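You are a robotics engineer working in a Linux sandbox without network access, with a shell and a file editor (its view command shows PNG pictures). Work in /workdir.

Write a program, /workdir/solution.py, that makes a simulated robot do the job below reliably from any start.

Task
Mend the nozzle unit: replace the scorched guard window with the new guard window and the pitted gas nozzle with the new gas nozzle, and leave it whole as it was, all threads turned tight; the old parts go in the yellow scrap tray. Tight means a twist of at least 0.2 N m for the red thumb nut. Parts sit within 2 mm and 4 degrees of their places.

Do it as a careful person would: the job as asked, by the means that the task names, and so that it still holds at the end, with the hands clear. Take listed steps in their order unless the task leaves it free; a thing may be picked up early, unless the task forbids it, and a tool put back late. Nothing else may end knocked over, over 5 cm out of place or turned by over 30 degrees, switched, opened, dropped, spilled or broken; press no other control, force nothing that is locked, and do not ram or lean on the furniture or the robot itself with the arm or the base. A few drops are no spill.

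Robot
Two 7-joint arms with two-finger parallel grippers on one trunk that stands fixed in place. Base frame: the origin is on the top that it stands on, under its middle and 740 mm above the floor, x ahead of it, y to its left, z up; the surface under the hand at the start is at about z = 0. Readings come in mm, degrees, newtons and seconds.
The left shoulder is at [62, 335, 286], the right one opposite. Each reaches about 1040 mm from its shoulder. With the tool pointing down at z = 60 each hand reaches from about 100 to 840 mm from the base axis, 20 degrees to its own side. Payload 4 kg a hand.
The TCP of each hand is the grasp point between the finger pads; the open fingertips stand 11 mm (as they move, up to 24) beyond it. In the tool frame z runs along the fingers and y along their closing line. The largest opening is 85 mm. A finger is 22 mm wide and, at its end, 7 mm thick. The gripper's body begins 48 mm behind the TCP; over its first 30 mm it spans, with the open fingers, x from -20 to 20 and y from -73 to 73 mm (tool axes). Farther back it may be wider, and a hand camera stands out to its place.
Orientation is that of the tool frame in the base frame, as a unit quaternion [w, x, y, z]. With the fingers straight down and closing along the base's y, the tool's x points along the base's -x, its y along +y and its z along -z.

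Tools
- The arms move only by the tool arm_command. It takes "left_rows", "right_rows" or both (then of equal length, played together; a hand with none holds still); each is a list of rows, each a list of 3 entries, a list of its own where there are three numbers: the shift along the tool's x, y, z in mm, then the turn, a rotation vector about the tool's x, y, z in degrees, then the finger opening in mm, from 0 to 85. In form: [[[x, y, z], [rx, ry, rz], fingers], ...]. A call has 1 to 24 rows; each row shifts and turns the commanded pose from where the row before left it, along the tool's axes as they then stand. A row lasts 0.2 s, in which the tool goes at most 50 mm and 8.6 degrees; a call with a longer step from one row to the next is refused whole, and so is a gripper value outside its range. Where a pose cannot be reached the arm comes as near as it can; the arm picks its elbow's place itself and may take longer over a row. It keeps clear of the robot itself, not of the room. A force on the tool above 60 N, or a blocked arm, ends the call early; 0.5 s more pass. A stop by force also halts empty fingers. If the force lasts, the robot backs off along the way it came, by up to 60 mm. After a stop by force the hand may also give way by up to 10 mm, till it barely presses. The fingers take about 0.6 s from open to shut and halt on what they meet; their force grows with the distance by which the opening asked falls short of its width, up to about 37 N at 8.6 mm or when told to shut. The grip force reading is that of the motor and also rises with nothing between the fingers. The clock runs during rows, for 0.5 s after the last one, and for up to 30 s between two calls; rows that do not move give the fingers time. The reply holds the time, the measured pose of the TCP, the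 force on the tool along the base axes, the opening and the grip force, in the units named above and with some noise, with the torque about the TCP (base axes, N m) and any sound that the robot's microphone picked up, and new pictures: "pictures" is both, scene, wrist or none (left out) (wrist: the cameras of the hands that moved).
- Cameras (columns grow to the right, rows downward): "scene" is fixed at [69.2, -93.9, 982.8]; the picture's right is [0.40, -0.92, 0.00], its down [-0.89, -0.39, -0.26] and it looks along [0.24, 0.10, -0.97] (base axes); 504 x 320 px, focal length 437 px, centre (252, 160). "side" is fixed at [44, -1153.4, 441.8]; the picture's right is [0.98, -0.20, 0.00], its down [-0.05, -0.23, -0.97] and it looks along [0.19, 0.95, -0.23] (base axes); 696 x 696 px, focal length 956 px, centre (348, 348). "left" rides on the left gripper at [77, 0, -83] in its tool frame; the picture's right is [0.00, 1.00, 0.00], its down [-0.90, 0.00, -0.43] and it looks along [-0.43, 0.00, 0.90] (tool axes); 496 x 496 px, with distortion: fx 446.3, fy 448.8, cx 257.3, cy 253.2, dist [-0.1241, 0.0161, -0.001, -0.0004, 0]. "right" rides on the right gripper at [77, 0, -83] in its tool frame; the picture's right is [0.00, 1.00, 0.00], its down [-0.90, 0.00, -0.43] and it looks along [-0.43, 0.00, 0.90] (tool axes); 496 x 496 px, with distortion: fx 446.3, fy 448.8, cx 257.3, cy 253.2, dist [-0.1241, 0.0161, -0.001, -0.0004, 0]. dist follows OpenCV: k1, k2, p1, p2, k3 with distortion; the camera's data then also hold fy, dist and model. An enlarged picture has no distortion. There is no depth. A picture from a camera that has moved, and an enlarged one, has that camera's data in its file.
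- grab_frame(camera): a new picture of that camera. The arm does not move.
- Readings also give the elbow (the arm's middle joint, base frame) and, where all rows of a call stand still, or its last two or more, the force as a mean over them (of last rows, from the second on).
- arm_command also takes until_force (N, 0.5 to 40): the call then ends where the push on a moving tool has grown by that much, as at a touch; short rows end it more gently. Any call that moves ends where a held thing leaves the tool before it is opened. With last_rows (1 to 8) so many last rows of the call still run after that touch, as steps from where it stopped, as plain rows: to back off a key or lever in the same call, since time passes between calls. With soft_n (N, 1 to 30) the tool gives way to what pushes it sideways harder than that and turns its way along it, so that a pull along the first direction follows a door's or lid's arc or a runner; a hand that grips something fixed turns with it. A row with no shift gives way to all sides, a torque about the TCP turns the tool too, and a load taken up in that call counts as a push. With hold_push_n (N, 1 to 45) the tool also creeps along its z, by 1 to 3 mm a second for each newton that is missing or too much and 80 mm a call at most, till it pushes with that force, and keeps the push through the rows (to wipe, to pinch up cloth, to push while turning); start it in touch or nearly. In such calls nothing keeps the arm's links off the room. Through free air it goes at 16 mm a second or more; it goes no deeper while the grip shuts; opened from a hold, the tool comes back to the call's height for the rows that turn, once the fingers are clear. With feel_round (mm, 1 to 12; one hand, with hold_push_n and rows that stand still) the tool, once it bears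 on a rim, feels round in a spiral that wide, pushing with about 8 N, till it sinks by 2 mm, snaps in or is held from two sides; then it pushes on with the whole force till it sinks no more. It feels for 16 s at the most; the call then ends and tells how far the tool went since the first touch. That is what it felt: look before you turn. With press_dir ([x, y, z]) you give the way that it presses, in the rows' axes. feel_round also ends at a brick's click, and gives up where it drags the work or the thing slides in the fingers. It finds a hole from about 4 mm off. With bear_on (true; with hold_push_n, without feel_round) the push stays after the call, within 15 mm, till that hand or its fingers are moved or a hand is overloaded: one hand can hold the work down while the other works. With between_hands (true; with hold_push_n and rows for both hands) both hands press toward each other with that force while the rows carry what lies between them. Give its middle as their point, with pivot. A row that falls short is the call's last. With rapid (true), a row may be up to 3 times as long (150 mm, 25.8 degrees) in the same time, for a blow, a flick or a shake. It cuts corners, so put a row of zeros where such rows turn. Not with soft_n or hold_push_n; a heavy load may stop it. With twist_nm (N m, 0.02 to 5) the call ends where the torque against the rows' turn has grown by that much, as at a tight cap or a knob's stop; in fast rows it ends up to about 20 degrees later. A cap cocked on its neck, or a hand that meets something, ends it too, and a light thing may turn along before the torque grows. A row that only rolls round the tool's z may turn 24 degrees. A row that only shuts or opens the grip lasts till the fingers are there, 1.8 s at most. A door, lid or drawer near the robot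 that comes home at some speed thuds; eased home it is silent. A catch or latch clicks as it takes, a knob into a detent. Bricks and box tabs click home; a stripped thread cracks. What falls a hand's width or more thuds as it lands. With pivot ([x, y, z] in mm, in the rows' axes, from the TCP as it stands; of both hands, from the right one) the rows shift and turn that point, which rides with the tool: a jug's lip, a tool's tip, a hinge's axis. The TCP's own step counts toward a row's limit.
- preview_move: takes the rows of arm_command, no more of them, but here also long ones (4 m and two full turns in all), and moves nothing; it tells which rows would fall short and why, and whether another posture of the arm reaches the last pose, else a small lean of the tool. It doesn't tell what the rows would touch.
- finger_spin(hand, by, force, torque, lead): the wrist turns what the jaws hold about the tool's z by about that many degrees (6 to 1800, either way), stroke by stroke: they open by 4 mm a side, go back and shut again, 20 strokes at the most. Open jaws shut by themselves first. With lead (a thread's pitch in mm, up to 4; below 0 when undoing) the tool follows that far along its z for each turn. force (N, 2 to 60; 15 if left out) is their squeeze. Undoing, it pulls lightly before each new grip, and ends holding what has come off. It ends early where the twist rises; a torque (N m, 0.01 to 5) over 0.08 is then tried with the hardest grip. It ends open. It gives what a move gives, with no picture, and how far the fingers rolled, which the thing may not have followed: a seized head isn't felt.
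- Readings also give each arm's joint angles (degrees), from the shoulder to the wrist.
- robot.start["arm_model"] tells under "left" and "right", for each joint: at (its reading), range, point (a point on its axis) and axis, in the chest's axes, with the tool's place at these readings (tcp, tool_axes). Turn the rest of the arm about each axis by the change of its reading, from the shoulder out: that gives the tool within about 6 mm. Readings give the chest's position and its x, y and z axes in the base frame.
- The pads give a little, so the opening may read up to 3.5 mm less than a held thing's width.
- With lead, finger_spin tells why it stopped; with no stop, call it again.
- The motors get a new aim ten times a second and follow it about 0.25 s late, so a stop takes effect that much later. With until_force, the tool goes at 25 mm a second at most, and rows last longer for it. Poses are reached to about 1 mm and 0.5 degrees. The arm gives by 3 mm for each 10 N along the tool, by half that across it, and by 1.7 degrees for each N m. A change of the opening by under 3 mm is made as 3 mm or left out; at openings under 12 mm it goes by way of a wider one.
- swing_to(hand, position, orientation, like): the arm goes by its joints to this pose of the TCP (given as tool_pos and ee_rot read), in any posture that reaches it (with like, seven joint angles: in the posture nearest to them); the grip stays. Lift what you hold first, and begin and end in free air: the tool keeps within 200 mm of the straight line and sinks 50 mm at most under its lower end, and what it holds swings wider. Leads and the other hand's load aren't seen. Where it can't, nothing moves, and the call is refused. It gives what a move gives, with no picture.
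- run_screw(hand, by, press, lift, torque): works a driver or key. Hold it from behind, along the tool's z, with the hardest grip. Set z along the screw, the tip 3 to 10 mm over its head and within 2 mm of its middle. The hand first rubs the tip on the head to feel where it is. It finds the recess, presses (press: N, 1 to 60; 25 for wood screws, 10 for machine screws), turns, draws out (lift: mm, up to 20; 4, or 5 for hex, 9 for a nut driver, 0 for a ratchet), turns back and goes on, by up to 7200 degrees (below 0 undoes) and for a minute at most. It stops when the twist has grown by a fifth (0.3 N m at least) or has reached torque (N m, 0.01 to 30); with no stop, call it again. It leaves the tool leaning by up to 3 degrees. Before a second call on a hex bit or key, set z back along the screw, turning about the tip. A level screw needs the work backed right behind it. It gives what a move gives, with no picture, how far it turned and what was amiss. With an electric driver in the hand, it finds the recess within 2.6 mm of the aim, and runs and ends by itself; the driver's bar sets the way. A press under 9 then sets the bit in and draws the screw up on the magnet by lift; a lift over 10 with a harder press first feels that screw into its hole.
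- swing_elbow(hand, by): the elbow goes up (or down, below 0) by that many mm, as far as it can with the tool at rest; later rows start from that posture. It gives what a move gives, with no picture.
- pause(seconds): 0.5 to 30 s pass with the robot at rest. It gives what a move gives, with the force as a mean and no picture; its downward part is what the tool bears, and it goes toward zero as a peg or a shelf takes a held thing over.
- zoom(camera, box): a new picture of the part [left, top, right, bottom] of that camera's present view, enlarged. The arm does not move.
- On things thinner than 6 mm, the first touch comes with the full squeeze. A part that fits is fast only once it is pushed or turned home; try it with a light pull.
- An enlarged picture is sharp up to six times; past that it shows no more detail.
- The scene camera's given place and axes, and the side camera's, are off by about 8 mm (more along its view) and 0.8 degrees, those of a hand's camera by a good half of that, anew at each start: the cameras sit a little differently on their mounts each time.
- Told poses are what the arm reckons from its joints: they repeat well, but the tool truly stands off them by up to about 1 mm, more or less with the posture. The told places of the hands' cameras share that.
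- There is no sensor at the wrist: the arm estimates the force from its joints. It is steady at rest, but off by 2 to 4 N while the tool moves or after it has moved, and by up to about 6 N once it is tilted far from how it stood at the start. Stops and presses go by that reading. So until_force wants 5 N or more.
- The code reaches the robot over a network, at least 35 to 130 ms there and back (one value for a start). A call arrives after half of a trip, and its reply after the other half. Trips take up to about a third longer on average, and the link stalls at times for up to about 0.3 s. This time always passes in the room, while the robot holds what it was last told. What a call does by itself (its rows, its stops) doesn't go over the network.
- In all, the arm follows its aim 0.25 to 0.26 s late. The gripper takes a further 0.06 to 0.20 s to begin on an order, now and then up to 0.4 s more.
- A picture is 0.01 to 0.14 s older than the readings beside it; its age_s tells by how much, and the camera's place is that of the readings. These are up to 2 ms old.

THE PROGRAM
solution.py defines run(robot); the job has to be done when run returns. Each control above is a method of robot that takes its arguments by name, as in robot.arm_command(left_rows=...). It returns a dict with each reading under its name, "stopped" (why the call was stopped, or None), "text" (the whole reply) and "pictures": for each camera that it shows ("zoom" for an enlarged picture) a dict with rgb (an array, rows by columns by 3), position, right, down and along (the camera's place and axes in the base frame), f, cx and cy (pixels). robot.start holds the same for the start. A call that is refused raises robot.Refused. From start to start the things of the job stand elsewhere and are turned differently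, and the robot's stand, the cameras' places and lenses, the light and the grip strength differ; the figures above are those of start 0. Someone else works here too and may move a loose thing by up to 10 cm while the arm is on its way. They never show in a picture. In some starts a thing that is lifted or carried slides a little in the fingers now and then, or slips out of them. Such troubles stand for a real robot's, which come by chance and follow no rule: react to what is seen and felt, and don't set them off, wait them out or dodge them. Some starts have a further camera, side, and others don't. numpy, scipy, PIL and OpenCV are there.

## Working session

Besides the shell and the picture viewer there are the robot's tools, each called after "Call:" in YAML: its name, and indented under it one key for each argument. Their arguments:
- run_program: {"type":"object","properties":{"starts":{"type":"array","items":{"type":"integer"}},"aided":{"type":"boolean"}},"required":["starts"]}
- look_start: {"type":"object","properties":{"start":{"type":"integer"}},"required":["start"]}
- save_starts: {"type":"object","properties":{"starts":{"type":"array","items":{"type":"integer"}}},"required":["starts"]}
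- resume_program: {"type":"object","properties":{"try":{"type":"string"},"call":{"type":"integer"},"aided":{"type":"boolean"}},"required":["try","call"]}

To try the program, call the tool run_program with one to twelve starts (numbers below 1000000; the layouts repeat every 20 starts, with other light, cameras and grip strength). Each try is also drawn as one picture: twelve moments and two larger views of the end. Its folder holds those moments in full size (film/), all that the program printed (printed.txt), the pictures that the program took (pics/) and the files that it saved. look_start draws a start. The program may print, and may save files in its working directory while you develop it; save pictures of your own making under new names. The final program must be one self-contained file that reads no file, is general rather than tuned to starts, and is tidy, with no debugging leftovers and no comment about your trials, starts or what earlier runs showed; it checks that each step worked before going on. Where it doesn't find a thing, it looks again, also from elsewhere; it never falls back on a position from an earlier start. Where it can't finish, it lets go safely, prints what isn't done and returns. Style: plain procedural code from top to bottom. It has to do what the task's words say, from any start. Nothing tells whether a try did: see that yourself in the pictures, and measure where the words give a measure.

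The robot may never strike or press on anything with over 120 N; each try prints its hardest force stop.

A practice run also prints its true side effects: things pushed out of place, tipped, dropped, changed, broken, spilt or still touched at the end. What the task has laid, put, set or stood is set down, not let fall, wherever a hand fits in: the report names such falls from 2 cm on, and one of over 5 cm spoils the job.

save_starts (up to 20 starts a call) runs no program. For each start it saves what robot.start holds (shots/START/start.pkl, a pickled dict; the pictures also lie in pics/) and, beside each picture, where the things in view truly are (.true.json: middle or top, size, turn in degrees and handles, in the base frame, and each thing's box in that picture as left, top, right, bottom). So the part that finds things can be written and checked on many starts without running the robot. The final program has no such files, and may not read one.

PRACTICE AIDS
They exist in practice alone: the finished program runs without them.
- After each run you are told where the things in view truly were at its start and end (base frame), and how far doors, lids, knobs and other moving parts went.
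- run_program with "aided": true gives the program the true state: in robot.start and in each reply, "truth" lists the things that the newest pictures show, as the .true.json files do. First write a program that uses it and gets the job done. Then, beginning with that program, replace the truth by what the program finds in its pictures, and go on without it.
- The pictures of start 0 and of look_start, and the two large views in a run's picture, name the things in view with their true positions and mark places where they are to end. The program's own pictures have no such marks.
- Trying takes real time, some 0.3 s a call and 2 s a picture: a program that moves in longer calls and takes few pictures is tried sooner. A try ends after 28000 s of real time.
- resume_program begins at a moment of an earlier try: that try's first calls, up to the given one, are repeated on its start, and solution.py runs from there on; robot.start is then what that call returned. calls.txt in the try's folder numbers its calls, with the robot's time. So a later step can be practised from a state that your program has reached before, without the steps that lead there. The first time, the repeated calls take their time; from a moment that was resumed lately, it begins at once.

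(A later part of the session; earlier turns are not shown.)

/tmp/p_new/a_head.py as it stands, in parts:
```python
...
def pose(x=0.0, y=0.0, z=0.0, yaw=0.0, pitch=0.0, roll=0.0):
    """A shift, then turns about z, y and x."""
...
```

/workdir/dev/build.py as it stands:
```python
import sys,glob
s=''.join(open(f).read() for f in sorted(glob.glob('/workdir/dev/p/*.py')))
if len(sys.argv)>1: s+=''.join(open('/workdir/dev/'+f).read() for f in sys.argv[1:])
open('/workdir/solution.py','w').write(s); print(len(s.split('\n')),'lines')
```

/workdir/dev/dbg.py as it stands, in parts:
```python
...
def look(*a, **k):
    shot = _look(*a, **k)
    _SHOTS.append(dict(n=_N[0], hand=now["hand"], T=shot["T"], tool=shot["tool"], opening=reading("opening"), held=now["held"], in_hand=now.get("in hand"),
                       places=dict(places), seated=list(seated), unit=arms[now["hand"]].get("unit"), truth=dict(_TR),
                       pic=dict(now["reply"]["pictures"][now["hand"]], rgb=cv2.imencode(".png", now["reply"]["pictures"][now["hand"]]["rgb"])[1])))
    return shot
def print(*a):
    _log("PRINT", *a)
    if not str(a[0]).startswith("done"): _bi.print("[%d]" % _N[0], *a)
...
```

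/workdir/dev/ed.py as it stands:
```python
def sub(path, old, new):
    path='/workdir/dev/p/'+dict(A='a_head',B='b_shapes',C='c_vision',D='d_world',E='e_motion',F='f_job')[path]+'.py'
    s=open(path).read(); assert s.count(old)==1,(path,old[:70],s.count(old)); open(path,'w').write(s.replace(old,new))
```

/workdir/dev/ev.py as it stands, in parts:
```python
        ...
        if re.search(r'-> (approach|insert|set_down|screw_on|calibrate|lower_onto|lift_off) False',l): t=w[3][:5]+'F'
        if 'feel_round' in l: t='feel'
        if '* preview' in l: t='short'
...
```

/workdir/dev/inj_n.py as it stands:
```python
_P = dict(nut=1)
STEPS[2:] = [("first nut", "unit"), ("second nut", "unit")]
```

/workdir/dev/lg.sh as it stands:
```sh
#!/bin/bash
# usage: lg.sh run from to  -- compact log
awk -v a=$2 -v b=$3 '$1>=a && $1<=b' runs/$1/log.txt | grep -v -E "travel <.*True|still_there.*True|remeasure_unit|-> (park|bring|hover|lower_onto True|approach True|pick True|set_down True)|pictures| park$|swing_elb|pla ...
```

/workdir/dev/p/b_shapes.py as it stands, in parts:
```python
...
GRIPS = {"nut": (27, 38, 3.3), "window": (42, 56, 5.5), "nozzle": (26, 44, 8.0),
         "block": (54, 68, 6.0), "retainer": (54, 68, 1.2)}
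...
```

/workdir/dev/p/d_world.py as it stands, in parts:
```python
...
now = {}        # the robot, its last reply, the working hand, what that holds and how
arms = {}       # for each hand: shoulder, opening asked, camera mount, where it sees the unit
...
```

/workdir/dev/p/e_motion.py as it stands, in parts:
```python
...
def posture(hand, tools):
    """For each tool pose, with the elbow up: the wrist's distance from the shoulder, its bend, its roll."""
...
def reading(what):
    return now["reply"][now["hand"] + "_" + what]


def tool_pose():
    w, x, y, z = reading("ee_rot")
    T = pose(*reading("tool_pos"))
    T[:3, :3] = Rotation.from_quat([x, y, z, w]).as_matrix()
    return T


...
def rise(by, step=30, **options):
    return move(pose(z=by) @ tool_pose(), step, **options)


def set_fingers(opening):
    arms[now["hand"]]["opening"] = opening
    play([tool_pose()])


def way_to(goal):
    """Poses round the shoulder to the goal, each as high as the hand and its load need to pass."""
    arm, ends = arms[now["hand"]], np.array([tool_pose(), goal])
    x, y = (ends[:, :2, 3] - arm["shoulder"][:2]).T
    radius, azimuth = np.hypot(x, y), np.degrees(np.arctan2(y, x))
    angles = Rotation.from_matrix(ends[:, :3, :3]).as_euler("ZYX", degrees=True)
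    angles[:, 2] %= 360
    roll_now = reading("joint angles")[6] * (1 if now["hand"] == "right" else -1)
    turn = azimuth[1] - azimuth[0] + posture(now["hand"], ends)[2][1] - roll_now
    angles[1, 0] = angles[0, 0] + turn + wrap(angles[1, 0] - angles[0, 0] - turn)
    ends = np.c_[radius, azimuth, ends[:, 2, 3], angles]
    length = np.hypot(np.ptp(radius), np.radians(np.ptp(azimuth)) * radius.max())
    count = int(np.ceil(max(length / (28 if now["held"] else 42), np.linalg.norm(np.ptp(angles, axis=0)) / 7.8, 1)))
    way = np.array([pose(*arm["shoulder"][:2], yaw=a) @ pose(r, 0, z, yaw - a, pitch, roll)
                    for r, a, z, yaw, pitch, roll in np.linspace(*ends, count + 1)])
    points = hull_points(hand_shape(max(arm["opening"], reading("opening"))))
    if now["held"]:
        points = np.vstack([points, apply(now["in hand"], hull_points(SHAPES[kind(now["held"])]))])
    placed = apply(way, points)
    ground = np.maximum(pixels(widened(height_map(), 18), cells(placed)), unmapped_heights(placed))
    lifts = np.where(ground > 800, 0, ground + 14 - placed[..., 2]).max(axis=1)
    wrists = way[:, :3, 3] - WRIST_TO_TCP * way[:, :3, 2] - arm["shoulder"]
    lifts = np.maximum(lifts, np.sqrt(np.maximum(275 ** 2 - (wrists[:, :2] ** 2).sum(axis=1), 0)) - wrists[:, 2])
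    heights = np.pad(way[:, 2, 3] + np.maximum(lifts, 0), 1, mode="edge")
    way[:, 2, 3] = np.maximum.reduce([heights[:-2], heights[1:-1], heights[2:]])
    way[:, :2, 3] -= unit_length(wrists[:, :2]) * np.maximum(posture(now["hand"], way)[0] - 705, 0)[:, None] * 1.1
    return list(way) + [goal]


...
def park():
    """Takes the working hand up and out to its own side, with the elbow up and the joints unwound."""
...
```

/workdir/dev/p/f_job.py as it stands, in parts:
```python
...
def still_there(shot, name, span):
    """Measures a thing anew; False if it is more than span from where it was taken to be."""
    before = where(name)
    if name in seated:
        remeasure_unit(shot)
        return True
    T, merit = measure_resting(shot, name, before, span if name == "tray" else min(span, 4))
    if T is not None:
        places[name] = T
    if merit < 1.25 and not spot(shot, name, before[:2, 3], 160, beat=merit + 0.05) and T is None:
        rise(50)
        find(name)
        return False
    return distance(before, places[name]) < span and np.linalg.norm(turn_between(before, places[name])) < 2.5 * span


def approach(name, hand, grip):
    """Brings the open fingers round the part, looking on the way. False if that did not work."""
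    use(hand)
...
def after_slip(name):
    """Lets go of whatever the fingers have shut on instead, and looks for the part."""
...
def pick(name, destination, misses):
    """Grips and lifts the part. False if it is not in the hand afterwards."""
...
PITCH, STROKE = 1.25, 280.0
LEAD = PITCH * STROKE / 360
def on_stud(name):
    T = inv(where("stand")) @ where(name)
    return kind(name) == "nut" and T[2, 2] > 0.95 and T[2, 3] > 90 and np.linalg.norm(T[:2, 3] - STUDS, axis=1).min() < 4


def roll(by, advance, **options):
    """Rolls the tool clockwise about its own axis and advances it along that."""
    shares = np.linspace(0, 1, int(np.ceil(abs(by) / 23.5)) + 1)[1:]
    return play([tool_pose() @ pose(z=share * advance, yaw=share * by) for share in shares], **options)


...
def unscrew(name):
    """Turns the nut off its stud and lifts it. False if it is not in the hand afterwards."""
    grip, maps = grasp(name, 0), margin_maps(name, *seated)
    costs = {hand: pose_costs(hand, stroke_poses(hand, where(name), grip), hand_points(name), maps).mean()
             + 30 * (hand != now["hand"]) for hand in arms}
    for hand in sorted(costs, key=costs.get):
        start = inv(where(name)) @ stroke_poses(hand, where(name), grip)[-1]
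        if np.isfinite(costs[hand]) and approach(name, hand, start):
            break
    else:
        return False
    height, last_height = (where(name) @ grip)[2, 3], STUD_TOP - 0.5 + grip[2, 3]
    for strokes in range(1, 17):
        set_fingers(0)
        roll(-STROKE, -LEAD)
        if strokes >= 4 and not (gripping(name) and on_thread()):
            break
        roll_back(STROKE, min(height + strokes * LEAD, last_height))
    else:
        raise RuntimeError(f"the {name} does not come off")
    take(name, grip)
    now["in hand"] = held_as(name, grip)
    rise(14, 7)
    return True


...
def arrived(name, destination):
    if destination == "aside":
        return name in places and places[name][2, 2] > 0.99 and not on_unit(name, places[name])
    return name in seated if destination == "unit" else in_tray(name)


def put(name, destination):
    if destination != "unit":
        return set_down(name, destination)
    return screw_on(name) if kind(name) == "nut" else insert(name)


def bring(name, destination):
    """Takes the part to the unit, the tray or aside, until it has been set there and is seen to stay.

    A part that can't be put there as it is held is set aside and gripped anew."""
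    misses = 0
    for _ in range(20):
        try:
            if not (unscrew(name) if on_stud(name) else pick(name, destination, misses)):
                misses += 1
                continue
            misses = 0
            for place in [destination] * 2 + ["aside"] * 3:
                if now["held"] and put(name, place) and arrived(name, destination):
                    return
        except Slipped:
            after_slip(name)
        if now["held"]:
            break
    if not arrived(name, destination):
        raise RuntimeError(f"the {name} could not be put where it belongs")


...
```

View /workdir/dev/a.png

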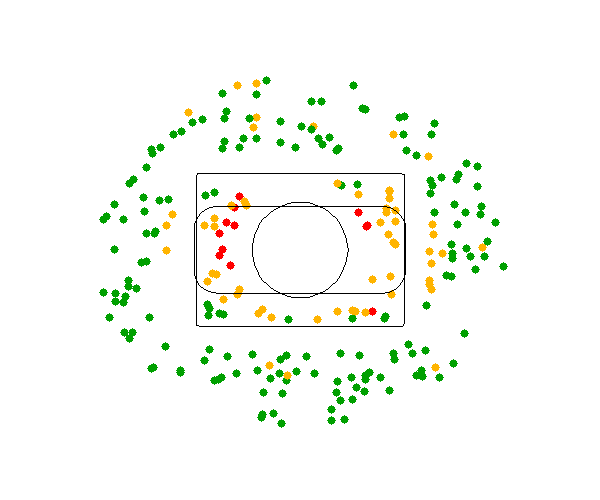

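```bash
cd /workdir && cat > dev/t20.py <<'EOF'
import sys,re,glob
exec(''.join(open(f).read() for f in sorted(glob.glob('/workdir/dev/p/*.py'))))
arms.update(left=dict(shoulder=np.array([62,335,286.])),right=dict(shoulder=np.array([62,-335,286.])))
for d in sorted(sum([glob.glob(f'/workdir/runs/{r}_start*') for r in sys.argv[1:]],[])):
    out=[]; prev=''; lines=open(d+'/log.txt').read().split('\n'); ap=False
    for l in lines:
        m=re.search(r'\* ([LR]) arm_comma .*<(\S+) (\S+) (\S+)\|(\S+) (\S+) (\S+)> .* j7 (\S+) el (\S+)',l)
        if m: last=m; n=l.split()[0]
        if ' travel <' in l and 'True' in l:
            m=last; h='left' if m[1]=='L' else 'right'; T=pose(*map(float,m.groups()[1:7])); r,b,ro=posture(h,T[None])
            out.append((abs(float(m[8])*(1 if h=='right' else -1)-ro[0]),n,b[0],abs(float(m[6]))))
    out=sorted(out)[::-1]; print(d.split('/')[-1],' '.join('%.0f@%s(b%.0f,l%.0f)'%o for o in out[:5]))
EOF
python3 dev/t20.py 011 014
```

```text
011_start12 53@76(b30,l0) 49@128(b37,l0) 41@310(b52,l0) 38@364(b46,l0) 35@148(b40,l0)
011_start15 52@77(b33,l0) 47@129(b42,l0) 46@375(b45,l0) 38@320(b54,l0) 37@310(b35,l0)
011_start16 47@77(b35,l0) 47@129(b43,l0) 44@424(b50,l0) 37@256(b30,l0) 26@246(b56,l0)
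011_start17 52@75(b37,l0) 43@329(b45,l0) 41@127(b47,l0) 32@383(b52,l0) 32@136(b53,l1)
011_start18 55@76(b34,l0) 50@305(b45,l0) 36@128(b51,l0) 36@167(b38,l0) 36@295(b37,l0)
011_start19 45@78(b45,l0) 44@311(b43,l0) 41@202(b39,l15) 38@130(b53,l0) 34@193(b47,l0)
011_start4 51@76(b36,l0) 44@398(b48,l0) 30@128(b58,l0) 29@137(b54,l0) 29@151(b54,l0)
011_start5 50@77(b40,l0) 43@149(b31,l0) 39@308(b46,l0) 38@129(b49,l0) 32@361(b53,l0)
011_start6 51@304(b48,l0) 49@129(b37,l0) 41@226(b39,l0) 41@216(b39,l0) 38@168(b36,l0)
011_start7 52@130(b27,l0) 46@312(b42,l0) 39@78(b49,l0) 34@366(b50,l0) 30@139(b52,l0)
011_start8 48@167(b39,l0) 48@148(b27,l0) 45@76(b43,l0) 44@206(b37,l0) 41@366(b45,l0)
011_start9 49@75(b36,l0) 49@128(b37,l0) 44@312(b52,l0) 33@367(b64,l0) 29@302(b38,l0)
014_start0 68@105(b72,l50) 61@304(b42,l0) 54@85(b61,l0) 52@207(b31,l0) 43@234(b61,l0)
014_start13 53@185(b64,l0) 46@84(b60,l0) 42@176(b64,l0) 38@564(b89,l0) 37@81(b68,l0)
014_start16 64@85(b64,l0) 54@97(b65,l0) 54@375(b65,l0) 50@109(b64,l0) 43@324(b51,l0)
014_start2 58@84(b63,l0) 41@81(b65,l0) 40@182(b62,l0) 34@179(b65,l0) 29@476(b68,l0)
014_start3 74@91(b31,l40) 55@121(b79,l49) 36@212(b24,l40) 35@222(b76,l50) 29@178(b66,l0)
014_start5 66@223(b62,l49) 58@121(b31,l0) 57@313(b45,l0) 43@204(b88,l50) 42@232(b38,l0)
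014_start8 165@138(b62,l0) 146@244(b90,l0) 41@85(b61,l0) 41@82(b65,l0) 28@88(b89,l0)
014_start9 45@462(b34,l0) 44@451(b40,l0) 35@80(b65,l0) 35@312(b61,l0) 34@177(b61,l0)
```

```bash
cd /workdir && cat > /tmp/e3.py <<'EOF'
exec(open('/workdir/dev/ed.py').read())
sub('E','''def way_to(goal):''','''def wrist_roll():
    return reading("joint angles")[6] * (1 if now["hand"] == "right" else -1)


def way_to(goal):''')
sub('E','''    roll_now = reading("joint angles")[6] * (1 if now["hand"] == "right" else -1)
    turn = azimuth[1] - azimuth[0] + posture(now["hand"], ends)[2][1] - roll_now
''','''    turn = azimuth[1] - azimuth[0] + posture(now["hand"], ends)[2][1] - wrist_roll()
''')
sub('F','''        return False
    if not still_there(look(), name, 6):
''','''        return False
    if abs(wrist_roll() - posture(hand, tool_pose()[None])[2][0]) > 100:    # the arm has wound itself up
        park()
        return False
    if not still_there(look(), name, 6):
''')
sub('F','''        roll(-STROKE, -LEAD)
        if strokes >= 4 and not''','''        if not roll(-STROKE, -LEAD):
            set_fingers(GRIPS["nut"][1])
            rise(50)
            park()
            return False
        if strokes >= 4 and not''')
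sub('F','''    misses = 0
    for _ in range(20):
        try:
            if not (unscrew(name) if on_stud(name) else pick(name, destination, misses)):
                misses += 1
                continue
            misses = 0
            for place in [destination] * 2 + ["aside"] * 3:
                if now["held"] and put(name, place) and arrived(name, destination):
                    return
        except Slipped:
            after_slip(name)
        if now["held"]:
            break
''','''    misses = 0
    for _ in range(24):
        try:
            if unscrew(name) if on_stud(name) else pick(name, destination, misses):
                misses = 0
                for place in [destination] * 2 + ["aside"] * 3:
                    if now["held"] and put(name, place) and arrived(name, destination):
                        return
            else:
                misses += 1
        except Slipped:
            after_slip(name)
        if now["held"] or misses > 11:
            break
''')
EOF
python3 /tmp/e3.py; sed -i "s/if 'feel_round' in l: t='feel'/if 'feel_round' in l: t='feel'\n        if w[2]=='take' and abs(float(l.split('|')[1].split()[1]))>35: t='flip'/" dev/ev.py; python3 dev/build.py dbg.py inj.py inj_n.py
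```

```text
1569 lines
```

Call:
run_program:
  starts: [2,8,9,13,16,7]
  aided: true

```text
start 2: the program ran to its end; ended at 864 s after 438 calls; force stops 0; side effects: none; picture: runs/015_start2/film.png
truly, at the start (base frame, mm): new guard window middle [153.0, 266.0, 7.0], turned -1.0 degrees; cross jet block middle [235.0, -70.0, 79.0], turned -90.0 degrees; new gas nozzle middle [302.0, 103.0, 24.0], turned -161.0 degrees; nozzle retainer middle [235.0, -70.0, 95.0], turned -90.0 degrees; red thumb nut middle [235.0, -18.0, 106.0], turned -90.0 degrees; red thumb nut middle [235.0, -122.0, 106.0], turned -90.0 degrees; pitted gas nozzle middle [235.0, -70.0, 110.0], turned -90.0 degrees; yellow scrap tray top [258.0, -288.0, 4.0], turned -101.0 degrees; nozzle unit leaflet middle [481.0, -92.0, 133.0], turned -93.0 degrees; yellow scrap tray middle [258.0, -288.0, 15.0], turned -101.0 degrees
truly, at the end (base frame, mm): new guard window middle [153.0, 266.0, 7.0], turned -1.0 degrees; cross jet block middle [235.0, -70.0, 79.0], turned -90.0 degrees; new gas nozzle middle [303.0, 109.0, 24.0], turned -171.0 degrees; nozzle retainer middle [235.0, -70.0, 95.0], turned -90.0 degrees; red thumb nut middle [281.0, 124.0, 11.0], turned 143.0 degrees; red thumb nut middle [110.0, -120.0, 8.0], turned 145.0 degrees; pitted gas nozzle middle [235.0, -70.0, 110.0], turned -90.0 degrees; yellow scrap tray top [258.0, -288.0, 4.0], turned -101.0 degrees
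[77] the first nut slipped out of the fingers
[179] the second nut slipped out of the fingers
[252] the first nut slipped out of the fingers
[287] the first nut can't be gripped where it lies and is dragged clear
[319] the first nut can't be gripped where it lies and is dragged clear
[355] the first nut can't be gripped where it lies and is dragged clear
[390] the first nut can't be gripped where it lies and is dragged clear
[434] stopped: the first nut could not be put where it belongs
[434] not done: first nut to unit, second nut to unit
t=864 calls=438 cpu=119

start 8: the program ran to its end; ended at 1007 s after 510 calls; force stops 0; side effects: none; picture: runs/015_start8/film.png
truly, at the start (base frame, mm): new guard window middle [430.0, 274.0, 7.0], turned 99.0 degrees; cross jet block middle [335.0, -20.0, 79.0], turned -90.0 degrees; new gas nozzle middle [421.0, 190.0, 24.0], turned -23.0 degrees; nozzle retainer middle [335.0, -20.0, 95.0], turned -90.0 degrees; red thumb nut middle [335.0, 32.0, 106.0], turned -90.0 degrees; red thumb nut middle [335.0, -72.0, 106.0], turned -90.0 degrees; pitted gas nozzle middle [335.0, -20.0, 110.0], turned -90.0 degrees; yellow scrap tray top [380.0, -331.0, 4.0], turned -72.0 degrees; nozzle unit leaflet middle [599.0, -123.0, 133.0], turned -88.0 degrees; yellow scrap tray middle [380.0, -331.0, 15.0], turned -72.0 degrees
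truly, at the end (base frame, mm): new guard window middle [430.0, 274.0, 7.0], turned 99.0 degrees; cross jet block middle [335.0, -20.0, 79.0], turned -90.0 degrees; new gas nozzle middle [421.0, 190.0, 24.0], turned -23.0 degrees; nozzle retainer middle [335.0, -20.0, 95.0], turned -90.0 degrees; red thumb nut middle [335.0, 32.0, 106.0], turned 6.0 degrees; red thumb nut middle [335.0, -72.0, 106.0], turned 125.0 degrees; pitted gas nozzle middle [335.0, -20.0, 110.0], turned -90.0 degrees; yellow scrap tray top [380.0, -331.0, 4.0], turned -72.0 degrees
[77] the first nut slipped out of the fingers
[186] the second nut slipped out of the fingers
[239] the first nut slipped out of the fingers
[275] the first nut slipped out of the fingers
[364] the second nut slipped out of the fingers
[384] the second nut can't be gripped where it lies and is dragged clear
[505] stopped: end of test
[505] not done: the last look into the tray
t=1007 calls=510 cpu=86

start 9: the program ran to its end; ended at 944 s after 441 calls; force stops 0; side effects: none; picture: runs/015_start9/film.png
truly, at the start (base frame, mm): new guard window middle [386.0, 108.0, 7.0], turned 110.0 degrees; cross jet block middle [285.0, 130.0, 79.0], turned -90.0 degrees; new gas nozzle middle [207.0, 133.0, 24.0], turned 128.0 degrees; nozzle retainer middle [285.0, 130.0, 95.0], turned -90.0 degrees; red thumb nut middle [285.0, 182.0, 106.0], turned -90.0 degrees; red thumb nut middle [285.0, 78.0, 106.0], turned -90.0 degrees; pitted gas nozzle middle [285.0, 130.0, 110.0], turned -90.0 degrees; yellow scrap tray top [219.0, -173.0, 4.0], turned -89.0 degrees; nozzle unit leaflet middle [550.0, 196.0, 133.0], turned -91.0 degrees
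truly, at the end (base frame, mm): new guard window middle [386.0, 108.0, 7.0], turned 110.0 degrees; cross jet block middle [285.0, 130.0, 79.0], turned -90.0 degrees; new gas nozzle middle [207.0, 133.0, 24.0], turned 128.0 degrees; nozzle retainer middle [285.0, 130.0, 95.0], turned -90.0 degrees; red thumb nut middle [285.0, 182.0, 106.0], turned -72.0 degrees; red thumb nut middle [285.0, 78.0, 106.0], turned -72.0 degrees; pitted gas nozzle middle [285.0, 130.0, 110.0], turned -90.0 degrees; yellow scrap tray top [219.0, -173.0, 4.0], turned -89.0 degrees
[76] the first nut slipped out of the fingers
[167] the second nut slipped out of the fingers
[244] the first nut slipped out of the fingers
[328] the second nut slipped out of the fingers
[365] the second nut can't be gripped where it lies and is dragged clear
[437] stopped: end of test
[437] not done: the last look into the tray
t=944 calls=441 cpu=104

start 13: the program ran to its end; ended at 785 s after 420 calls; force stops 0; side effects: none; picture: runs/015_start13/film.png
truly, at the start (base frame, mm): new guard window middle [373.0, 220.0, 7.0], turned -35.0 degrees; cross jet block middle [335.0, -20.0, 79.0], turned -90.0 degrees; new gas nozzle middle [176.0, 5.0, 24.0], turned 25.0 degrees; nozzle retainer middle [335.0, -20.0, 95.0], turned -90.0 degrees; red thumb nut middle [335.0, 32.0, 106.0], turned -90.0 degrees; red thumb nut middle [335.0, -72.0, 106.0], turned -90.0 degrees; pitted gas nozzle middle [335.0, -20.0, 110.0], turned -90.0 degrees; yellow scrap tray top [311.0, -257.0, 4.0], turned -78.0 degrees; nozzle unit leaflet middle [564.0, -130.0, 133.0], turned -91.0 degrees; yellow scrap tray middle [311.0, -257.0, 15.0], turned -78.0 degrees
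truly, at the end (base frame, mm): new guard window middle [373.0, 220.0, 7.0], turned -35.0 degrees; cross jet block middle [335.0, -20.0, 79.0], turned -90.0 degrees; new gas nozzle middle [176.0, 5.0, 24.0], turned 25.0 degrees; nozzle retainer middle [335.0, -20.0, 95.0], turned -90.0 degrees; red thumb nut middle [335.0, 32.0, 106.0], turned -95.0 degrees; red thumb nut middle [335.0, -72.0, 106.0], turned -117.0 degrees; pitted gas nozzle middle [335.0, -20.0, 110.0], turned -90.0 degrees; yellow scrap tray top [311.0, -257.0, 4.0], turned -78.0 degrees
[78] the first nut slipped out of the fingers
[158] the second nut slipped out of the fingers
[250] the first nut slipped out of the fingers
[335] the second nut slipped out of the fingers
[416] stopped: end of test
[416] not done: the last look into the tray
t=785 calls=420 cpu=75

start 16: the program ran to its end; ended at 1375 s after 690 calls; force stops 0; side effects: none; picture: runs/015_start16/film.png
truly, at the start (base frame, mm): new guard window middle [120.0, -1.0, 7.0], turned -2.0 degrees; cross jet block middle [235.0, -120.0, 79.0], turned -90.0 degrees; new gas nozzle middle [130.0, 112.0, 24.0], turned 63.0 degrees; nozzle retainer middle [235.0, -120.0, 95.0], turned -90.0 degrees; red thumb nut middle [235.0, -68.0, 106.0], turned -90.0 degrees; red thumb nut middle [235.0, -172.0, 106.0], turned -90.0 degrees; pitted gas nozzle middle [235.0, -120.0, 110.0], turned -90.0 degrees; yellow scrap tray top [215.0, -416.0, 4.0], turned -76.0 degrees; nozzle unit leaflet middle [430.0, -103.0, 133.0], turned -86.0 degrees; bracket leaflet middle [841.0, -120.0, 133.0], turned 90.0 degrees; yellow scrap tray middle [215.0, -416.0, 15.0], turned -76.0 degrees
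truly, at the end (base frame, mm): new guard window middle [120.0, -1.0, 7.0], turned -2.0 degrees; cross jet block middle [235.0, -120.0, 79.0], turned -90.0 degrees; new gas nozzle middle [130.0, 112.0, 24.0], turned 63.0 degrees; nozzle retainer middle [235.0, -120.0, 95.0], turned -90.0 degrees; red thumb nut middle [215.0, -31.0, 14.0], turned 162.0 degrees; red thumb nut middle [235.0, -172.0, 106.0], turned 78.0 degrees; pitted gas nozzle middle [235.0, -120.0, 110.0], turned -90.0 degrees; yellow scrap tray top [215.0, -416.0, 4.0], turned -76.0 degrees
[78] the first nut slipped out of the fingers
[190] the second nut slipped out of the fingers
[248] the first nut slipped out of the fingers
[331] the first nut can't be gripped where it lies and is dragged clear
[428] the second nut slipped out of the fingers
[446] the second nut can't be gripped where it lies and is dragged clear
[466] the second nut can't be gripped where it lies and is dragged clear
[486] the second nut can't be gripped where it lies and is dragged clear
[506] the second nut can't be gripped where it lies and is dragged clear
[525] the second nut can't be gripped where it lies and is dragged clear
[545] the second nut can't be gripped where it lies and is dragged clear
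[565] the second nut can't be gripped where it lies and is dragged clear
[585] the second nut can't be gripped where it lies and is dragged clear
[605] the second nut can't be gripped where it lies and is dragged clear
[625] the second nut can't be gripped where it lies and is dragged clear
[645] the second nut can't be gripped where it lies and is dragged clear
[665] the second nut can't be gripped where it lies and is dragged clear
[685] stopped: the second nut could not be put where it belongs
[685] not done: second nut to unit
t=1374 calls=690 cpu=186

start 7: the program ran to its end; ended at 861 s after 418 calls; force stops 0; side effects: none; picture: runs/015_start7/film.png
truly, at the start (base frame, mm): new guard window middle [191.0, -124.0, 7.0], turned 13.0 degrees; cross jet block middle [185.0, 30.0, 79.0], turned -90.0 degrees; new gas nozzle middle [177.0, 260.0, 24.0], turned -86.0 degrees; nozzle retainer middle [185.0, 30.0, 95.0], turned -90.0 degrees; red thumb nut middle [185.0, 82.0, 106.0], turned -90.0 degrees; red thumb nut middle [185.0, -22.0, 106.0], turned -90.0 degrees; pitted gas nozzle middle [185.0, 30.0, 110.0], turned -90.0 degrees; yellow scrap tray top [252.0, -277.0, 4.0], turned -57.0 degrees; nozzle unit leaflet middle [396.0, 117.0, 133.0], turned -75.0 degrees; yellow scrap tray middle [252.0, -277.0, 15.0], turned -57.0 degrees
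truly, at the end (base frame, mm): new guard window middle [191.0, -124.0, 7.0], turned 13.0 degrees; cross jet block middle [185.0, 30.0, 79.0], turned -90.0 degrees; new gas nozzle middle [177.0, 260.0, 24.0], turned -86.0 degrees; nozzle retainer middle [185.0, 30.0, 95.0], turned -90.0 degrees; red thumb nut middle [161.0, 178.0, 8.0], turned 10.0 degrees; red thumb nut middle [161.0, 178.0, 24.0], turned 135.0 degrees; pitted gas nozzle middle [185.0, 30.0, 110.0], turned -90.0 degrees; yellow scrap tray top [252.0, -277.0, 4.0], turned -57.0 degrees
[79] the first nut slipped out of the fingers
[415] stopped: the second nut could not be put where it belongs
[415] not done: second nut to aside, first nut to unit, second nut to unit
t=861 calls=418 cpu=52
```

```bash
cd /workdir && dev/lg.sh 015_start7 80 190 170 | grep -E "spot|PRINT|lower_onto|bring|measure (first|second)|set_down" | head -40; echo ------; dev/lg.sh 015_start16 444 470 170 | grep -v -E "^[0-9]* (measure |back_in|look_over|-> look_over)" | head -24
```

```text
84 spot shot first nut -> False <165.6 153.4 0.0|67.3 0.0 0.0>ERR [-19.4 71.4 -98. ] yaw 0.0 tilt 0 
89 spot shot first nut -> True <183.7 87.2 98.0|67.3 0.2 -0.0>ERR [-1.3 5.3 -0. ] yaw 0.0 tilt 0 
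93 spot shot first nut -> True <105.9 91.0 13.5|-6.4 0.0 -90.0>ERR [-78.2 17. -92.5] yaw 0.0 tilt 0 
96 spot shot tray -> True <251.2 -277.8 0.0|-57.6 0.0 -0.0>ERR [-0.8 -0.8 0. ] yaw -0.6 tilt 0 
99 spot shot new window -> True <190.2 -124.2 -0.0|0.0 -0.0 -0.0>ERR [-0.8 -0.2 -0. ] yaw 0.0 tilt 0 
102 spot shot new nozzle -> True <175.5 260.0 -0.0|0.0 0.0 0.0>ERR [-1.5 -0. -0. ] yaw 0.0 tilt 0 
106 spot shot first nut -> False <105.9 91.0 13.5|-6.4 0.0 -90.0>ERR [-78.2 17. -92.5] yaw 0.0 tilt 0 
110 spot shot first nut -> True <183.8 78.6 103.6|-6.4 -1.2 -1.2>ERR [-1.3 -3.2 5.6] yaw 0.0 tilt 0 
153 set_down first nut aside
156 lower_onto <159.0 179.4 0.0|60.0 0.0 0.0>
161 spot shot first nut -> False <160.2 178.9 0.0|60.0 0.0 0.0>ERR [-0.8 0.9 0. ] yaw 0.0 tilt 0 
161 bring second nut aside
------
445 * R 5 <180.7 112.5 240.1|0.1 0.0> o 38.4 F [ 1.2 2.1 -1.1] Tz -0.06 j7 -97 el 222,-183,645 
446 spot shot new nozzle -> True <129.7 112.4 -0.0|-0.0 0.0 0.0>ERR [-0.3 0.4 -0. ] yaw 0.0 tilt 0 
446 pick second nut unit 0
446 drag_clear second nut
446 PRINT the second nut cant be gripped where it lies and is dragged clear
447 * R 1 <180.8 112.1 240.2|0.1 0.0> o 0.0 F [ 1.2 2. -1.1] Tz -0.06 j7 -97 el 222,-184,646 
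449 * R 17 <236.3 41.4 87.5|110.1 25.0> o 0.0 F [ 1.1 1.2 -1.9] Tz -0.06 j7 -7 el 328,-86,500 
450 * R 16 {uf: 7} <219.2 -26.7 58.5|110.0 24.9> o 0.0 F [ 2.4 2.3 -2.8] Tz -0.25 j7 -16 el 344,-110,506 
451 * R 9 {uf: 7} <219.1 -26.5 53.7|110.0 24.9> o 0.0 F [-1.7 2.9 -1.5] Tz -0.09 j7 -16 el 344,-108,503 TOUCH4
452 * R 14 {uf: 20} <237.5 40.6 53.6|110.0 24.9> o 0.0 F [ 1.3 1.8 -0.4] Tz -0.18 j7 -9 el 335,-77,479 
453 * R 2 <237.6 40.5 114.0|109.9 24.7> o 0.0 F [ 1.3 1.7 -1.5] Tz -0.21 j7 -6 el 326,-97,514 
454 * R 1 <237.5 40.6 113.7|110.0 24.8> o 38.1 F [ 1.1 1.1 -1.3] Tz -0.20 j7 -6 el 326,-96,513 
454 find second nut
456 * R 6 <205.2 26.0 240.3|105.0 0.2> o 38.1 F [ 2.7 1.7 -0.2] Tz -0.05 j7 -5 el 314,-260,614 
457 spot shot second nut -> True <217.6 -24.0 13.5|162.6 -0.0 -90.0>ERR [ 0.2 -0.6 -0.5] yaw 0.0 tilt 90 
457 -> find None 
459 * R 16 <215.7 -364.7 238.5|90.0 -0.1> o 38.1 F [ 2.2 2.5 -0.4] Tz 0.01 j7 17 el 130,-667,528 
460 spot shot tray -> True <213.7 -414.0 0.0|-75.9 0.0 -0.0>ERR [-1.3 2. 0. ] yaw 0.1 tilt 0 
462 * R 18 <120.4 51.3 240.6|89.8 -0.2> o 38.1 F [ 0.4 2.4 -0.3] Tz 0.04 j7 -26 el 256,-218,641 
463 spot shot new window -> True <120.3 -0.9 -0.0|0.0 -0.0 0.0>ERR [ 0.3 0.1 -0. ] yaw 0.0 tilt 0 
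465 * R 5 <129.4 163.9 240.1|89.9 0.1> o 38.1 F [ 2.1 1. -2.4] Tz 0.07 j7 -23 el 258,-120,592 
466 spot shot new nozzle -> True <129.4 112.0 0.0|-0.0 0.0 -0.0>ERR [-0.6 0. 0. ] yaw 0.0 tilt 0 
466 -> drag_clear True 
466 -> pick False 
```

```bash
cd /workdir && dev/lg.sh 015_start2 252 298 170 | grep -v -E "^[0-9]* (back_in|look_over|-> look_over)" | grep -v -E "measure shot (tray|new|second)" | head -60
```

```text
252 * L 1 <228.6 16.5 146.7|38.6 -0.1> o 0.0 F [ 1.3 1. -0.7] Tz -0.06 j7 -129 el 235,256,661 
252 PRINT the first nut slipped out of the fingers
253 * L 3 <228.6 16.5 146.6|38.6 -0.1> o 0.0 F [ 1.3 1. -0.7] Tz -0.07 j7 -129 el 235,256,661 
254 * L 1 <228.6 16.5 146.6|38.6 -0.1> o 38.0 F [ 1.3 1. -0.6] Tz -0.06 j7 -129 el 235,256,661 
254 find first nut
256 * L 5 <264.9 53.5 240.7|45.0 -0.1> o 38.0 F [-0.1 -1.5 0. ] Tz -0.04 j7 -116 el 180,322,689 
257 measure shot first nut -> (None,0) raw 0.11 
257 measure shot first nut -> (<281.0 125.0 -0.0|-51.4 -0.0 -0.0>,1.19) ERR [-2. 5. -4.] yaw 0.0 tilt 43 raw 0.59 
257 measure shot first nut -> (<278.7 129.2 0.0|-51.4 0.0 -0.0>,1.09) ERR [-4.3 9.2 -4. ] yaw 0.0 tilt 43 raw 0.49 
257 measure shot first nut -> (<289.4 115.2 0.0|-51.4 0.0 0.0>,1.29) ERR [ 6.4 -4.8 -4. ] yaw 0.0 tilt 43 raw 0.69 
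257 measure shot first nut -> (<287.0 123.8 13.5|-50.3 0.0 90.0>,1.15) ERR [-2.2 -1.3 1.5] yaw 0.0 tilt 43 raw 0.55 
257 measure shot first nut -> (None,0) raw 0.44 
257 measure shot first nut -> (<287.0 122.8 13.5|4.8 -0.0 90.0>,1.19) ERR [ 4.7 -5.2 1.5] yaw 0.0 tilt 43 raw 0.59 
257 measure shot first nut -> (None,0) raw 0.54 
257 measure shot first nut -> (None,0) raw 0.36 
257 measure shot first nut -> (<275.1 128.0 13.5|-127.7 -0.0 -90.0>,1.11) ERR [-1.6 3.1 1.5] yaw 0.0 tilt 43 raw 0.51 
257 measure shot first nut -> (<279.9 116.1 13.5|6.9 -0.0 -90.0>,1.30) ERR [-4.1 4. 1.5] yaw 0.0 tilt 43 raw 0.70 
257 measure shot first nut -> (<287.9 108.4 13.5|-73.2 0.0 -90.0>,1.41) ERR [12.6 -9.3 1.5] yaw 0.0 tilt 43 raw 0.81 
257 measure shot first nut -> (<276.4 123.3 13.5|-142.8 0.0 -90.0>,1.09) ERR [-1.8 -3.1 1.5] yaw 0.0 tilt 43 raw 0.49 
257 measure shot first nut -> (<278.4 122.7 13.5|-63.6 0.0 -90.0>,1.28) ERR [2.6 6.3 1.5] yaw 0.0 tilt 43 raw 0.68 
257 measure shot first nut -> (<275.5 114.2 13.5|24.6 0.0 -90.0>,1.21) ERR [-10.8 1.5 1.5] yaw 0.0 tilt 43 raw 0.61 
257 measure shot first nut -> (<280.4 124.6 16.0|-51.4 -0.0>,1.15) ERR [-2.6 4.6 -4. ] yaw 0.0 tilt 43 raw 0.55 
257 measure shot first nut -> (<278.4 129.5 16.0|-51.4 -0.0>,1.07) ERR [-4.6 9.5 -4. ] yaw 0.0 tilt 43 raw 0.47 
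257 spot shot first nut -> True <281.0 125.0 -0.0|-51.4 -0.0 -0.0>ERR [-2. 5. -4.] yaw 0.0 tilt 43 
257 -> find None 
259 * L 10 <295.2 -252.3 239.8|45.0 -0.1> o 38.0 F [ 0.5 -0.7 0. ] Tz -0.04 j7 -127 el 259,60,539 
260 spot shot tray -> True <258.3 -287.2 0.0|78.4 0.0 0.0>ERR [0.3 0.8 0. ] yaw -0.6 tilt 0 
262 * L 20 <195.9 290.7 239.9|30.3 -0.3> o 38.0 F [ 1.9 -0.2 -0.6] Tz 0.00 j7 -20 el -93,242,668 
263 spot shot new window -> True <153.0 265.5 -0.0|-0.0 -0.0 0.0>ERR [-0. -0.5 -0. ] yaw 0.0 tilt 0 
265 * L 8 <346.6 128.2 239.6|29.9 -0.2> o 38.0 F [ 0.1 0.9 -0.2] Tz -0.09 j7 -83 el 182,358,688 
266 spot shot new nozzle -> True <301.6 102.9 -0.0|-0.0 0.0 -0.0>ERR [-0.4 -0.1 -0. ] yaw 0.0 tilt 0 
268 * L 11 <158.0 -107.2 241.1|15.2 0.2> o 38.0 F [ 1.4 -1.4 -0.4] Tz 0.03 j7 -116 el 222,186,647 
269 spot shot second nut -> True <109.1 -120.3 -0.0|-80.0 0.0 -0.0>ERR [-0.9 -0.3 -0. ] yaw 0.0 tilt 0 
269 pick first nut unit 0
269 approach first nut left <-0.0 0.0 27.0|10.0 0.0>
270 * L 1 <158.4 -107.0 241.3|15.2 0.3> o 38.0 F [ 1.4 -1.4 -0.3] Tz 0.03 j7 -116 el 222,186,647 
272 * L 10 <282.0 124.6 92.1|-41.6 -0.2> o 38.0 F [1.5 0. 0.3] Tz -0.01 j7 -56 el 316,348,620 
273 measure shot first nut -> (<281.8 123.7 -0.0|-51.4 0.0 -0.0>,1.14) ERR [-1.2 3.7 -4. ] yaw 0.0 tilt 43 raw 0.54 
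273 measure shot first nut -> (<281.8 123.6 -0.0|-51.4 0.0 -0.0>,1.14) ERR [-1.2 3.6 -4. ] yaw 0.0 tilt 43 raw 0.54 
273 measure shot first nut -> (None,0) raw 0.28 
273 measure shot first nut -> (None,0) raw 0.36 
273 measure shot first nut -> (<288.1 112.5 13.5|-148.4 -0.0 90.0>,1.34) ERR [ 0.9 -0.7 1.5] yaw 0.0 tilt 43 raw 0.74 
273 measure shot first nut -> (None,0) raw 0.23 
273 measure shot first nut -> (<288.2 122.9 13.5|-49.9 0.0 90.0>,1.10) ERR [-0.9 -2.3 1.5] yaw 0.0 tilt 43 raw 0.50 
273 measure shot first nut -> (None,0) raw 0.36 
273 measure shot first nut -> (None,0) raw 0.35 
273 measure shot first nut -> (None,0) raw 0.00 
273 measure shot first nut -> (<287.5 112.0 13.5|27.0 -0.0 -90.0>,1.39) ERR [ 0.8 -0.9 1.5] yaw 0.0 tilt 43 raw 0.79 
273 measure shot first nut -> (<285.9 112.5 13.5|-28.2 0.0 -90.0>,1.09) ERR [ 6.7 -0.4 1.5] yaw 0.0 tilt 43 raw 0.49 
273 measure shot first nut -> (None,0) raw 0.22 
273 measure shot first nut -> (None,0) raw 0.38 
273 measure shot first nut -> (None,0) raw 0.34 
273 measure shot first nut -> (None,0) raw 0.41 
273 measure shot first nut -> (None,0) raw 0.25 
273 spot shot first nut -> True <287.5 112.0 13.5|27.0 -0.0 -90.0>ERR [ 0.8 -0.9 1.5] yaw 0.0 tilt 43 
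273 still_there shot first nut -> False 
273 -> approach False 
273 -> pick False 
273 pick first nut unit 1
273 approach first nut right <-0.0 -14.3 27.0|90.0 -50.0>
```

```bash
cd /workdir && dev/lg.sh 015_start7 76 162 170 | grep -E "^(7[6-9]|8[0-9]|9[0-3]|10[3-9]|110|15[3-9]|16[01]) " | grep -v -E "^[0-9]* (back_in|look_over|-> look_over)" | grep -v -E "measure shot.*None" | head -50; cat dev/v1.py; python3 dev/v1.py 015_start7:84 015_start7:93 015_start7:161
```

```text
76 * R 2 <184.6 -21.8 146.6|-152.3 0.1> o 27.6 F [-0.9 -0.2 0.9] Tz -0.13 j7 77 el 384,-249,542 
76 -> unscrew True 
76 set_down first nut aside
76 hover first nut aside
78 * R 9 <165.8 153.5 150.4|157.3 -0.1> o 36.4 F [ 1. -0.4 1.3] Tz -0.08 j7 39 el 314,-111,540 
78 PRINT INJECT first nut <177.2 103.4 138.6|81.6 0.1 -0.0>
79 * R 1 <165.7 153.5 150.8|157.3 -0.1> o 0.0 F [ 0.9 -0.3 1.3] Tz -0.05 j7 39 el 314,-111,541 
79 PRINT the first nut slipped out of the fingers
80 * R 3 <165.7 153.5 150.8|157.3 -0.1> o 0.0 F [ 1. -0.4 1.3] Tz -0.06 j7 39 el 314,-111,541 
81 * R 1 <165.7 153.5 150.8|157.3 -0.1> o 38.0 F [ 0.9 -0.3 1.3] Tz -0.06 j7 39 el 314,-111,541 
81 find first nut
83 * R 5 <115.1 165.8 240.4|165.1 -0.2> o 38.0 F [ 0.7 -0.8 -0.1] Tz -0.04 j7 45 el 275,-106,570 
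84 spot shot first nut -> False <165.6 153.4 0.0|67.3 0.0 0.0>ERR [-19.4 71.4 -98. ] yaw 0.0 tilt 0 
86 * R 24 <463.2 -515.4 344.6|48.7 -0.2> o 38.0 F [ 0.7 -0.5 -0.4] Tz -0.22 j7 47 el 148,-530,646 
87 * R 11 <189.9 -729.1 380.7|-1.8 0.1> o 38.0 F [-0.5 -0.6 -0.8] Tz -0.08 j7 50 el -8,-486,671 
88 * R swing_to 0 {like: [-72, 13, 0, 75, 0, 92, 70]} <189.5 -729.3 379.5|-1.9 0.2> o 38.0 F [-0.3 -1. -0.6] Tz -0.10 j7 70 el 88,-431,693 
89 * grab_frame
89 measure shot first nut -> (<183.7 87.2 98.0|67.3 0.2 -0.0>,1.52) ERR [-1.3 5.3 -0. ] yaw 0.0 tilt 0 raw 0.92 
89 measure shot first nut -> (<182.3 86.5 102.9|67.3 0.1 0.0>,1.50) ERR [-2.7 4.5 4.9] yaw 0.0 tilt 0 raw 0.90 
89 measure shot first nut -> (<176.7 87.1 111.6|133.7 -0.0 90.2>,1.26) ERR [-2.5 10.6 5.6] yaw 0.0 tilt 0 raw 0.66 
89 measure shot first nut -> (<175.0 85.9 116.5|150.9 -0.0 89.9>,1.26) ERR [-1.1 6.9 -5.5] yaw 0.0 tilt 0 raw 0.66 
89 measure shot first nut -> (<183.6 84.0 116.5|42.5 -0.1 -90.7>,1.35) ERR [-1.8 3.9 -5.6] yaw 0.0 tilt 0 raw 0.75 
89 measure shot first nut -> (<215.0 107.9 16.0|67.3 0.0>,1.39) ERR [ 30. 25.9 -98. ] yaw 0.0 tilt 0 raw 0.79 
89 measure shot first nut -> (<183.1 87.0 118.9|67.3 -0.1>,1.26) ERR [-1.8 4.9 4.9] yaw 0.0 tilt 0 raw 0.66 
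89 spot shot first nut -> True <183.7 87.2 98.0|67.3 0.2 -0.0>ERR [-1.3 5.3 -0. ] yaw 0.0 tilt 0 
91 * R 24 <370.1 -5.5 267.7|-0.3 -0.2> o 38.0 F [-0.1 -1.5 0.2] Tz -0.02 j7 -56 el 204,-256,674 
92 * R 5 <234.6 87.4 239.8|-0.3 -0.3> o 38.0 F [ 0.7 -0.4 0.2] Tz -0.15 j7 -79 el 180,-197,667 
93 measure shot first nut -> (<169.9 86.7 98.2|67.3 -0.8 0.7>,1.18) ERR [-15.1 4.6 0.2] yaw 0.0 tilt 0 raw 0.58 
93 measure shot first nut -> (<172.8 86.6 104.1|67.3 -0.7 1.9>,1.23) ERR [-7. 0.4 -9.9] yaw 0.0 tilt 0 raw 0.63 
93 measure shot first nut -> (<110.4 90.6 13.5|161.2 0.0 90.0>,1.17) ERR [-72. 16.1 -92.5] yaw 0.0 tilt 0 raw 0.57 
93 measure shot first nut -> (<157.8 88.3 111.5|79.2 0.0 90.0>,1.18) ERR [-14.3 0.8 -10.5] yaw 0.0 tilt 0 raw 0.58 
93 measure shot first nut -> (<171.3 84.0 111.3|160.7 -0.0 89.7>,1.08) ERR [ -6. 5.5 -10.7] yaw 0.0 tilt 0 raw 0.48 
93 measure shot first nut -> (<161.4 87.6 116.6|83.8 0.0 89.7>,1.17) ERR [-10.7 0.7 -5.4] yaw 0.0 tilt 0 raw 0.57 
93 measure shot first nut -> (<174.9 83.6 116.6|161.9 -0.0 90.6>,1.09) ERR [-2.6 5.2 -5.5] yaw 0.0 tilt 0 raw 0.49 
93 measure shot first nut -> (<105.9 91.0 13.5|-6.4 0.0 -90.0>,1.26) ERR [-78.2 17. -92.5] yaw 0.0 tilt 0 raw 0.66 
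93 measure shot first nut -> (<105.9 85.3 13.5|118.2 -0.0 -90.0>,1.15) ERR [-86.2 -0.5 -92.5] yaw 0.0 tilt 0 raw 0.55 
93 measure shot first nut -> (<112.1 90.1 13.5|-7.7 0.0 -90.0>,1.27) ERR [-71.8 16. -92.5] yaw 0.0 tilt 0 raw 0.67 
93 measure shot first nut -> (<182.2 87.6 116.6|102.4 -0.0 -89.8>,1.05) ERR [-5.6 -0.1 -5.4] yaw 0.0 tilt 0 raw 0.45 
93 measure shot first nut -> (<182.6 82.1 115.4|-10.9 -0.0 -92.4>,1.13) ERR [ 4.1 3.9 -6.9] yaw 0.0 tilt 0 raw 0.53 
93 spot shot first nut -> True <105.9 91.0 13.5|-6.4 0.0 -90.0>ERR [-78.2 17. -92.5] yaw 0.0 tilt 0 
93 -> find None 
103 * R 1 <223.6 247.2 238.6|-14.9 -0.4> o 38.0 F [ 0.8 -0.7 -0.6] Tz 0.03 j7 -100 el 199,-64,580 
105 * R 15 <100.7 105.9 100.5|83.4 0.2 160.1> o 38.0 F [-0.8 -0.1 -0.3] Tz -0.02 j7 -54 el 152,-62,597 
106 spot shot first nut -> False <105.9 91.0 13.5|-6.4 0.0 -90.0>ERR [-78.2 17. -92.5] yaw 0.0 tilt 0 
107 * R 2 <101.2 106.1 151.1|83.3 -0.0 160.3> o 38.0 F [ 0.2 -1.2 -0.5] Tz -0.12 j7 -49 el 151,-91,620 
107 find first nut
109 * R 5 <105.1 143.0 240.0|90.3 -0.1> o 38.0 F [-1.5 -0.6 0.5] Tz -0.03 j7 -20 el 217,-141,628 
110 measure shot first nut -> (<185.7 75.5 98.3|-6.4 -1.0 -1.0>,1.13) ERR [ 0.5 -6.3 0.3] yaw 0.0 tilt 0 raw 0.53 
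110 measure shot first nut -> (<183.8 78.6 103.6|-6.4 -1.2 -1.2>,1.36) ERR [-1.3 -3.2 5.6] yaw 0.0 tilt 0 raw 0.76 
110 measure shot first nut -> (<188.4 91.3 115.8|-20.9 0.0 89.4>,1.21) ERR [ 5.5 -2.2 -6.1] yaw 0.0 tilt 0 raw 0.61 
exec(open('/workdir/dev/off.py').read())
ims=[]
for a in sys.argv[1:]:
    run,n=a.split(':'); s=[s for s in load_shots(run) if s['n']<=int(n)][-1]; ims.append(restore(s)['rgb'])
save(ims,min(len(ims),4))
```

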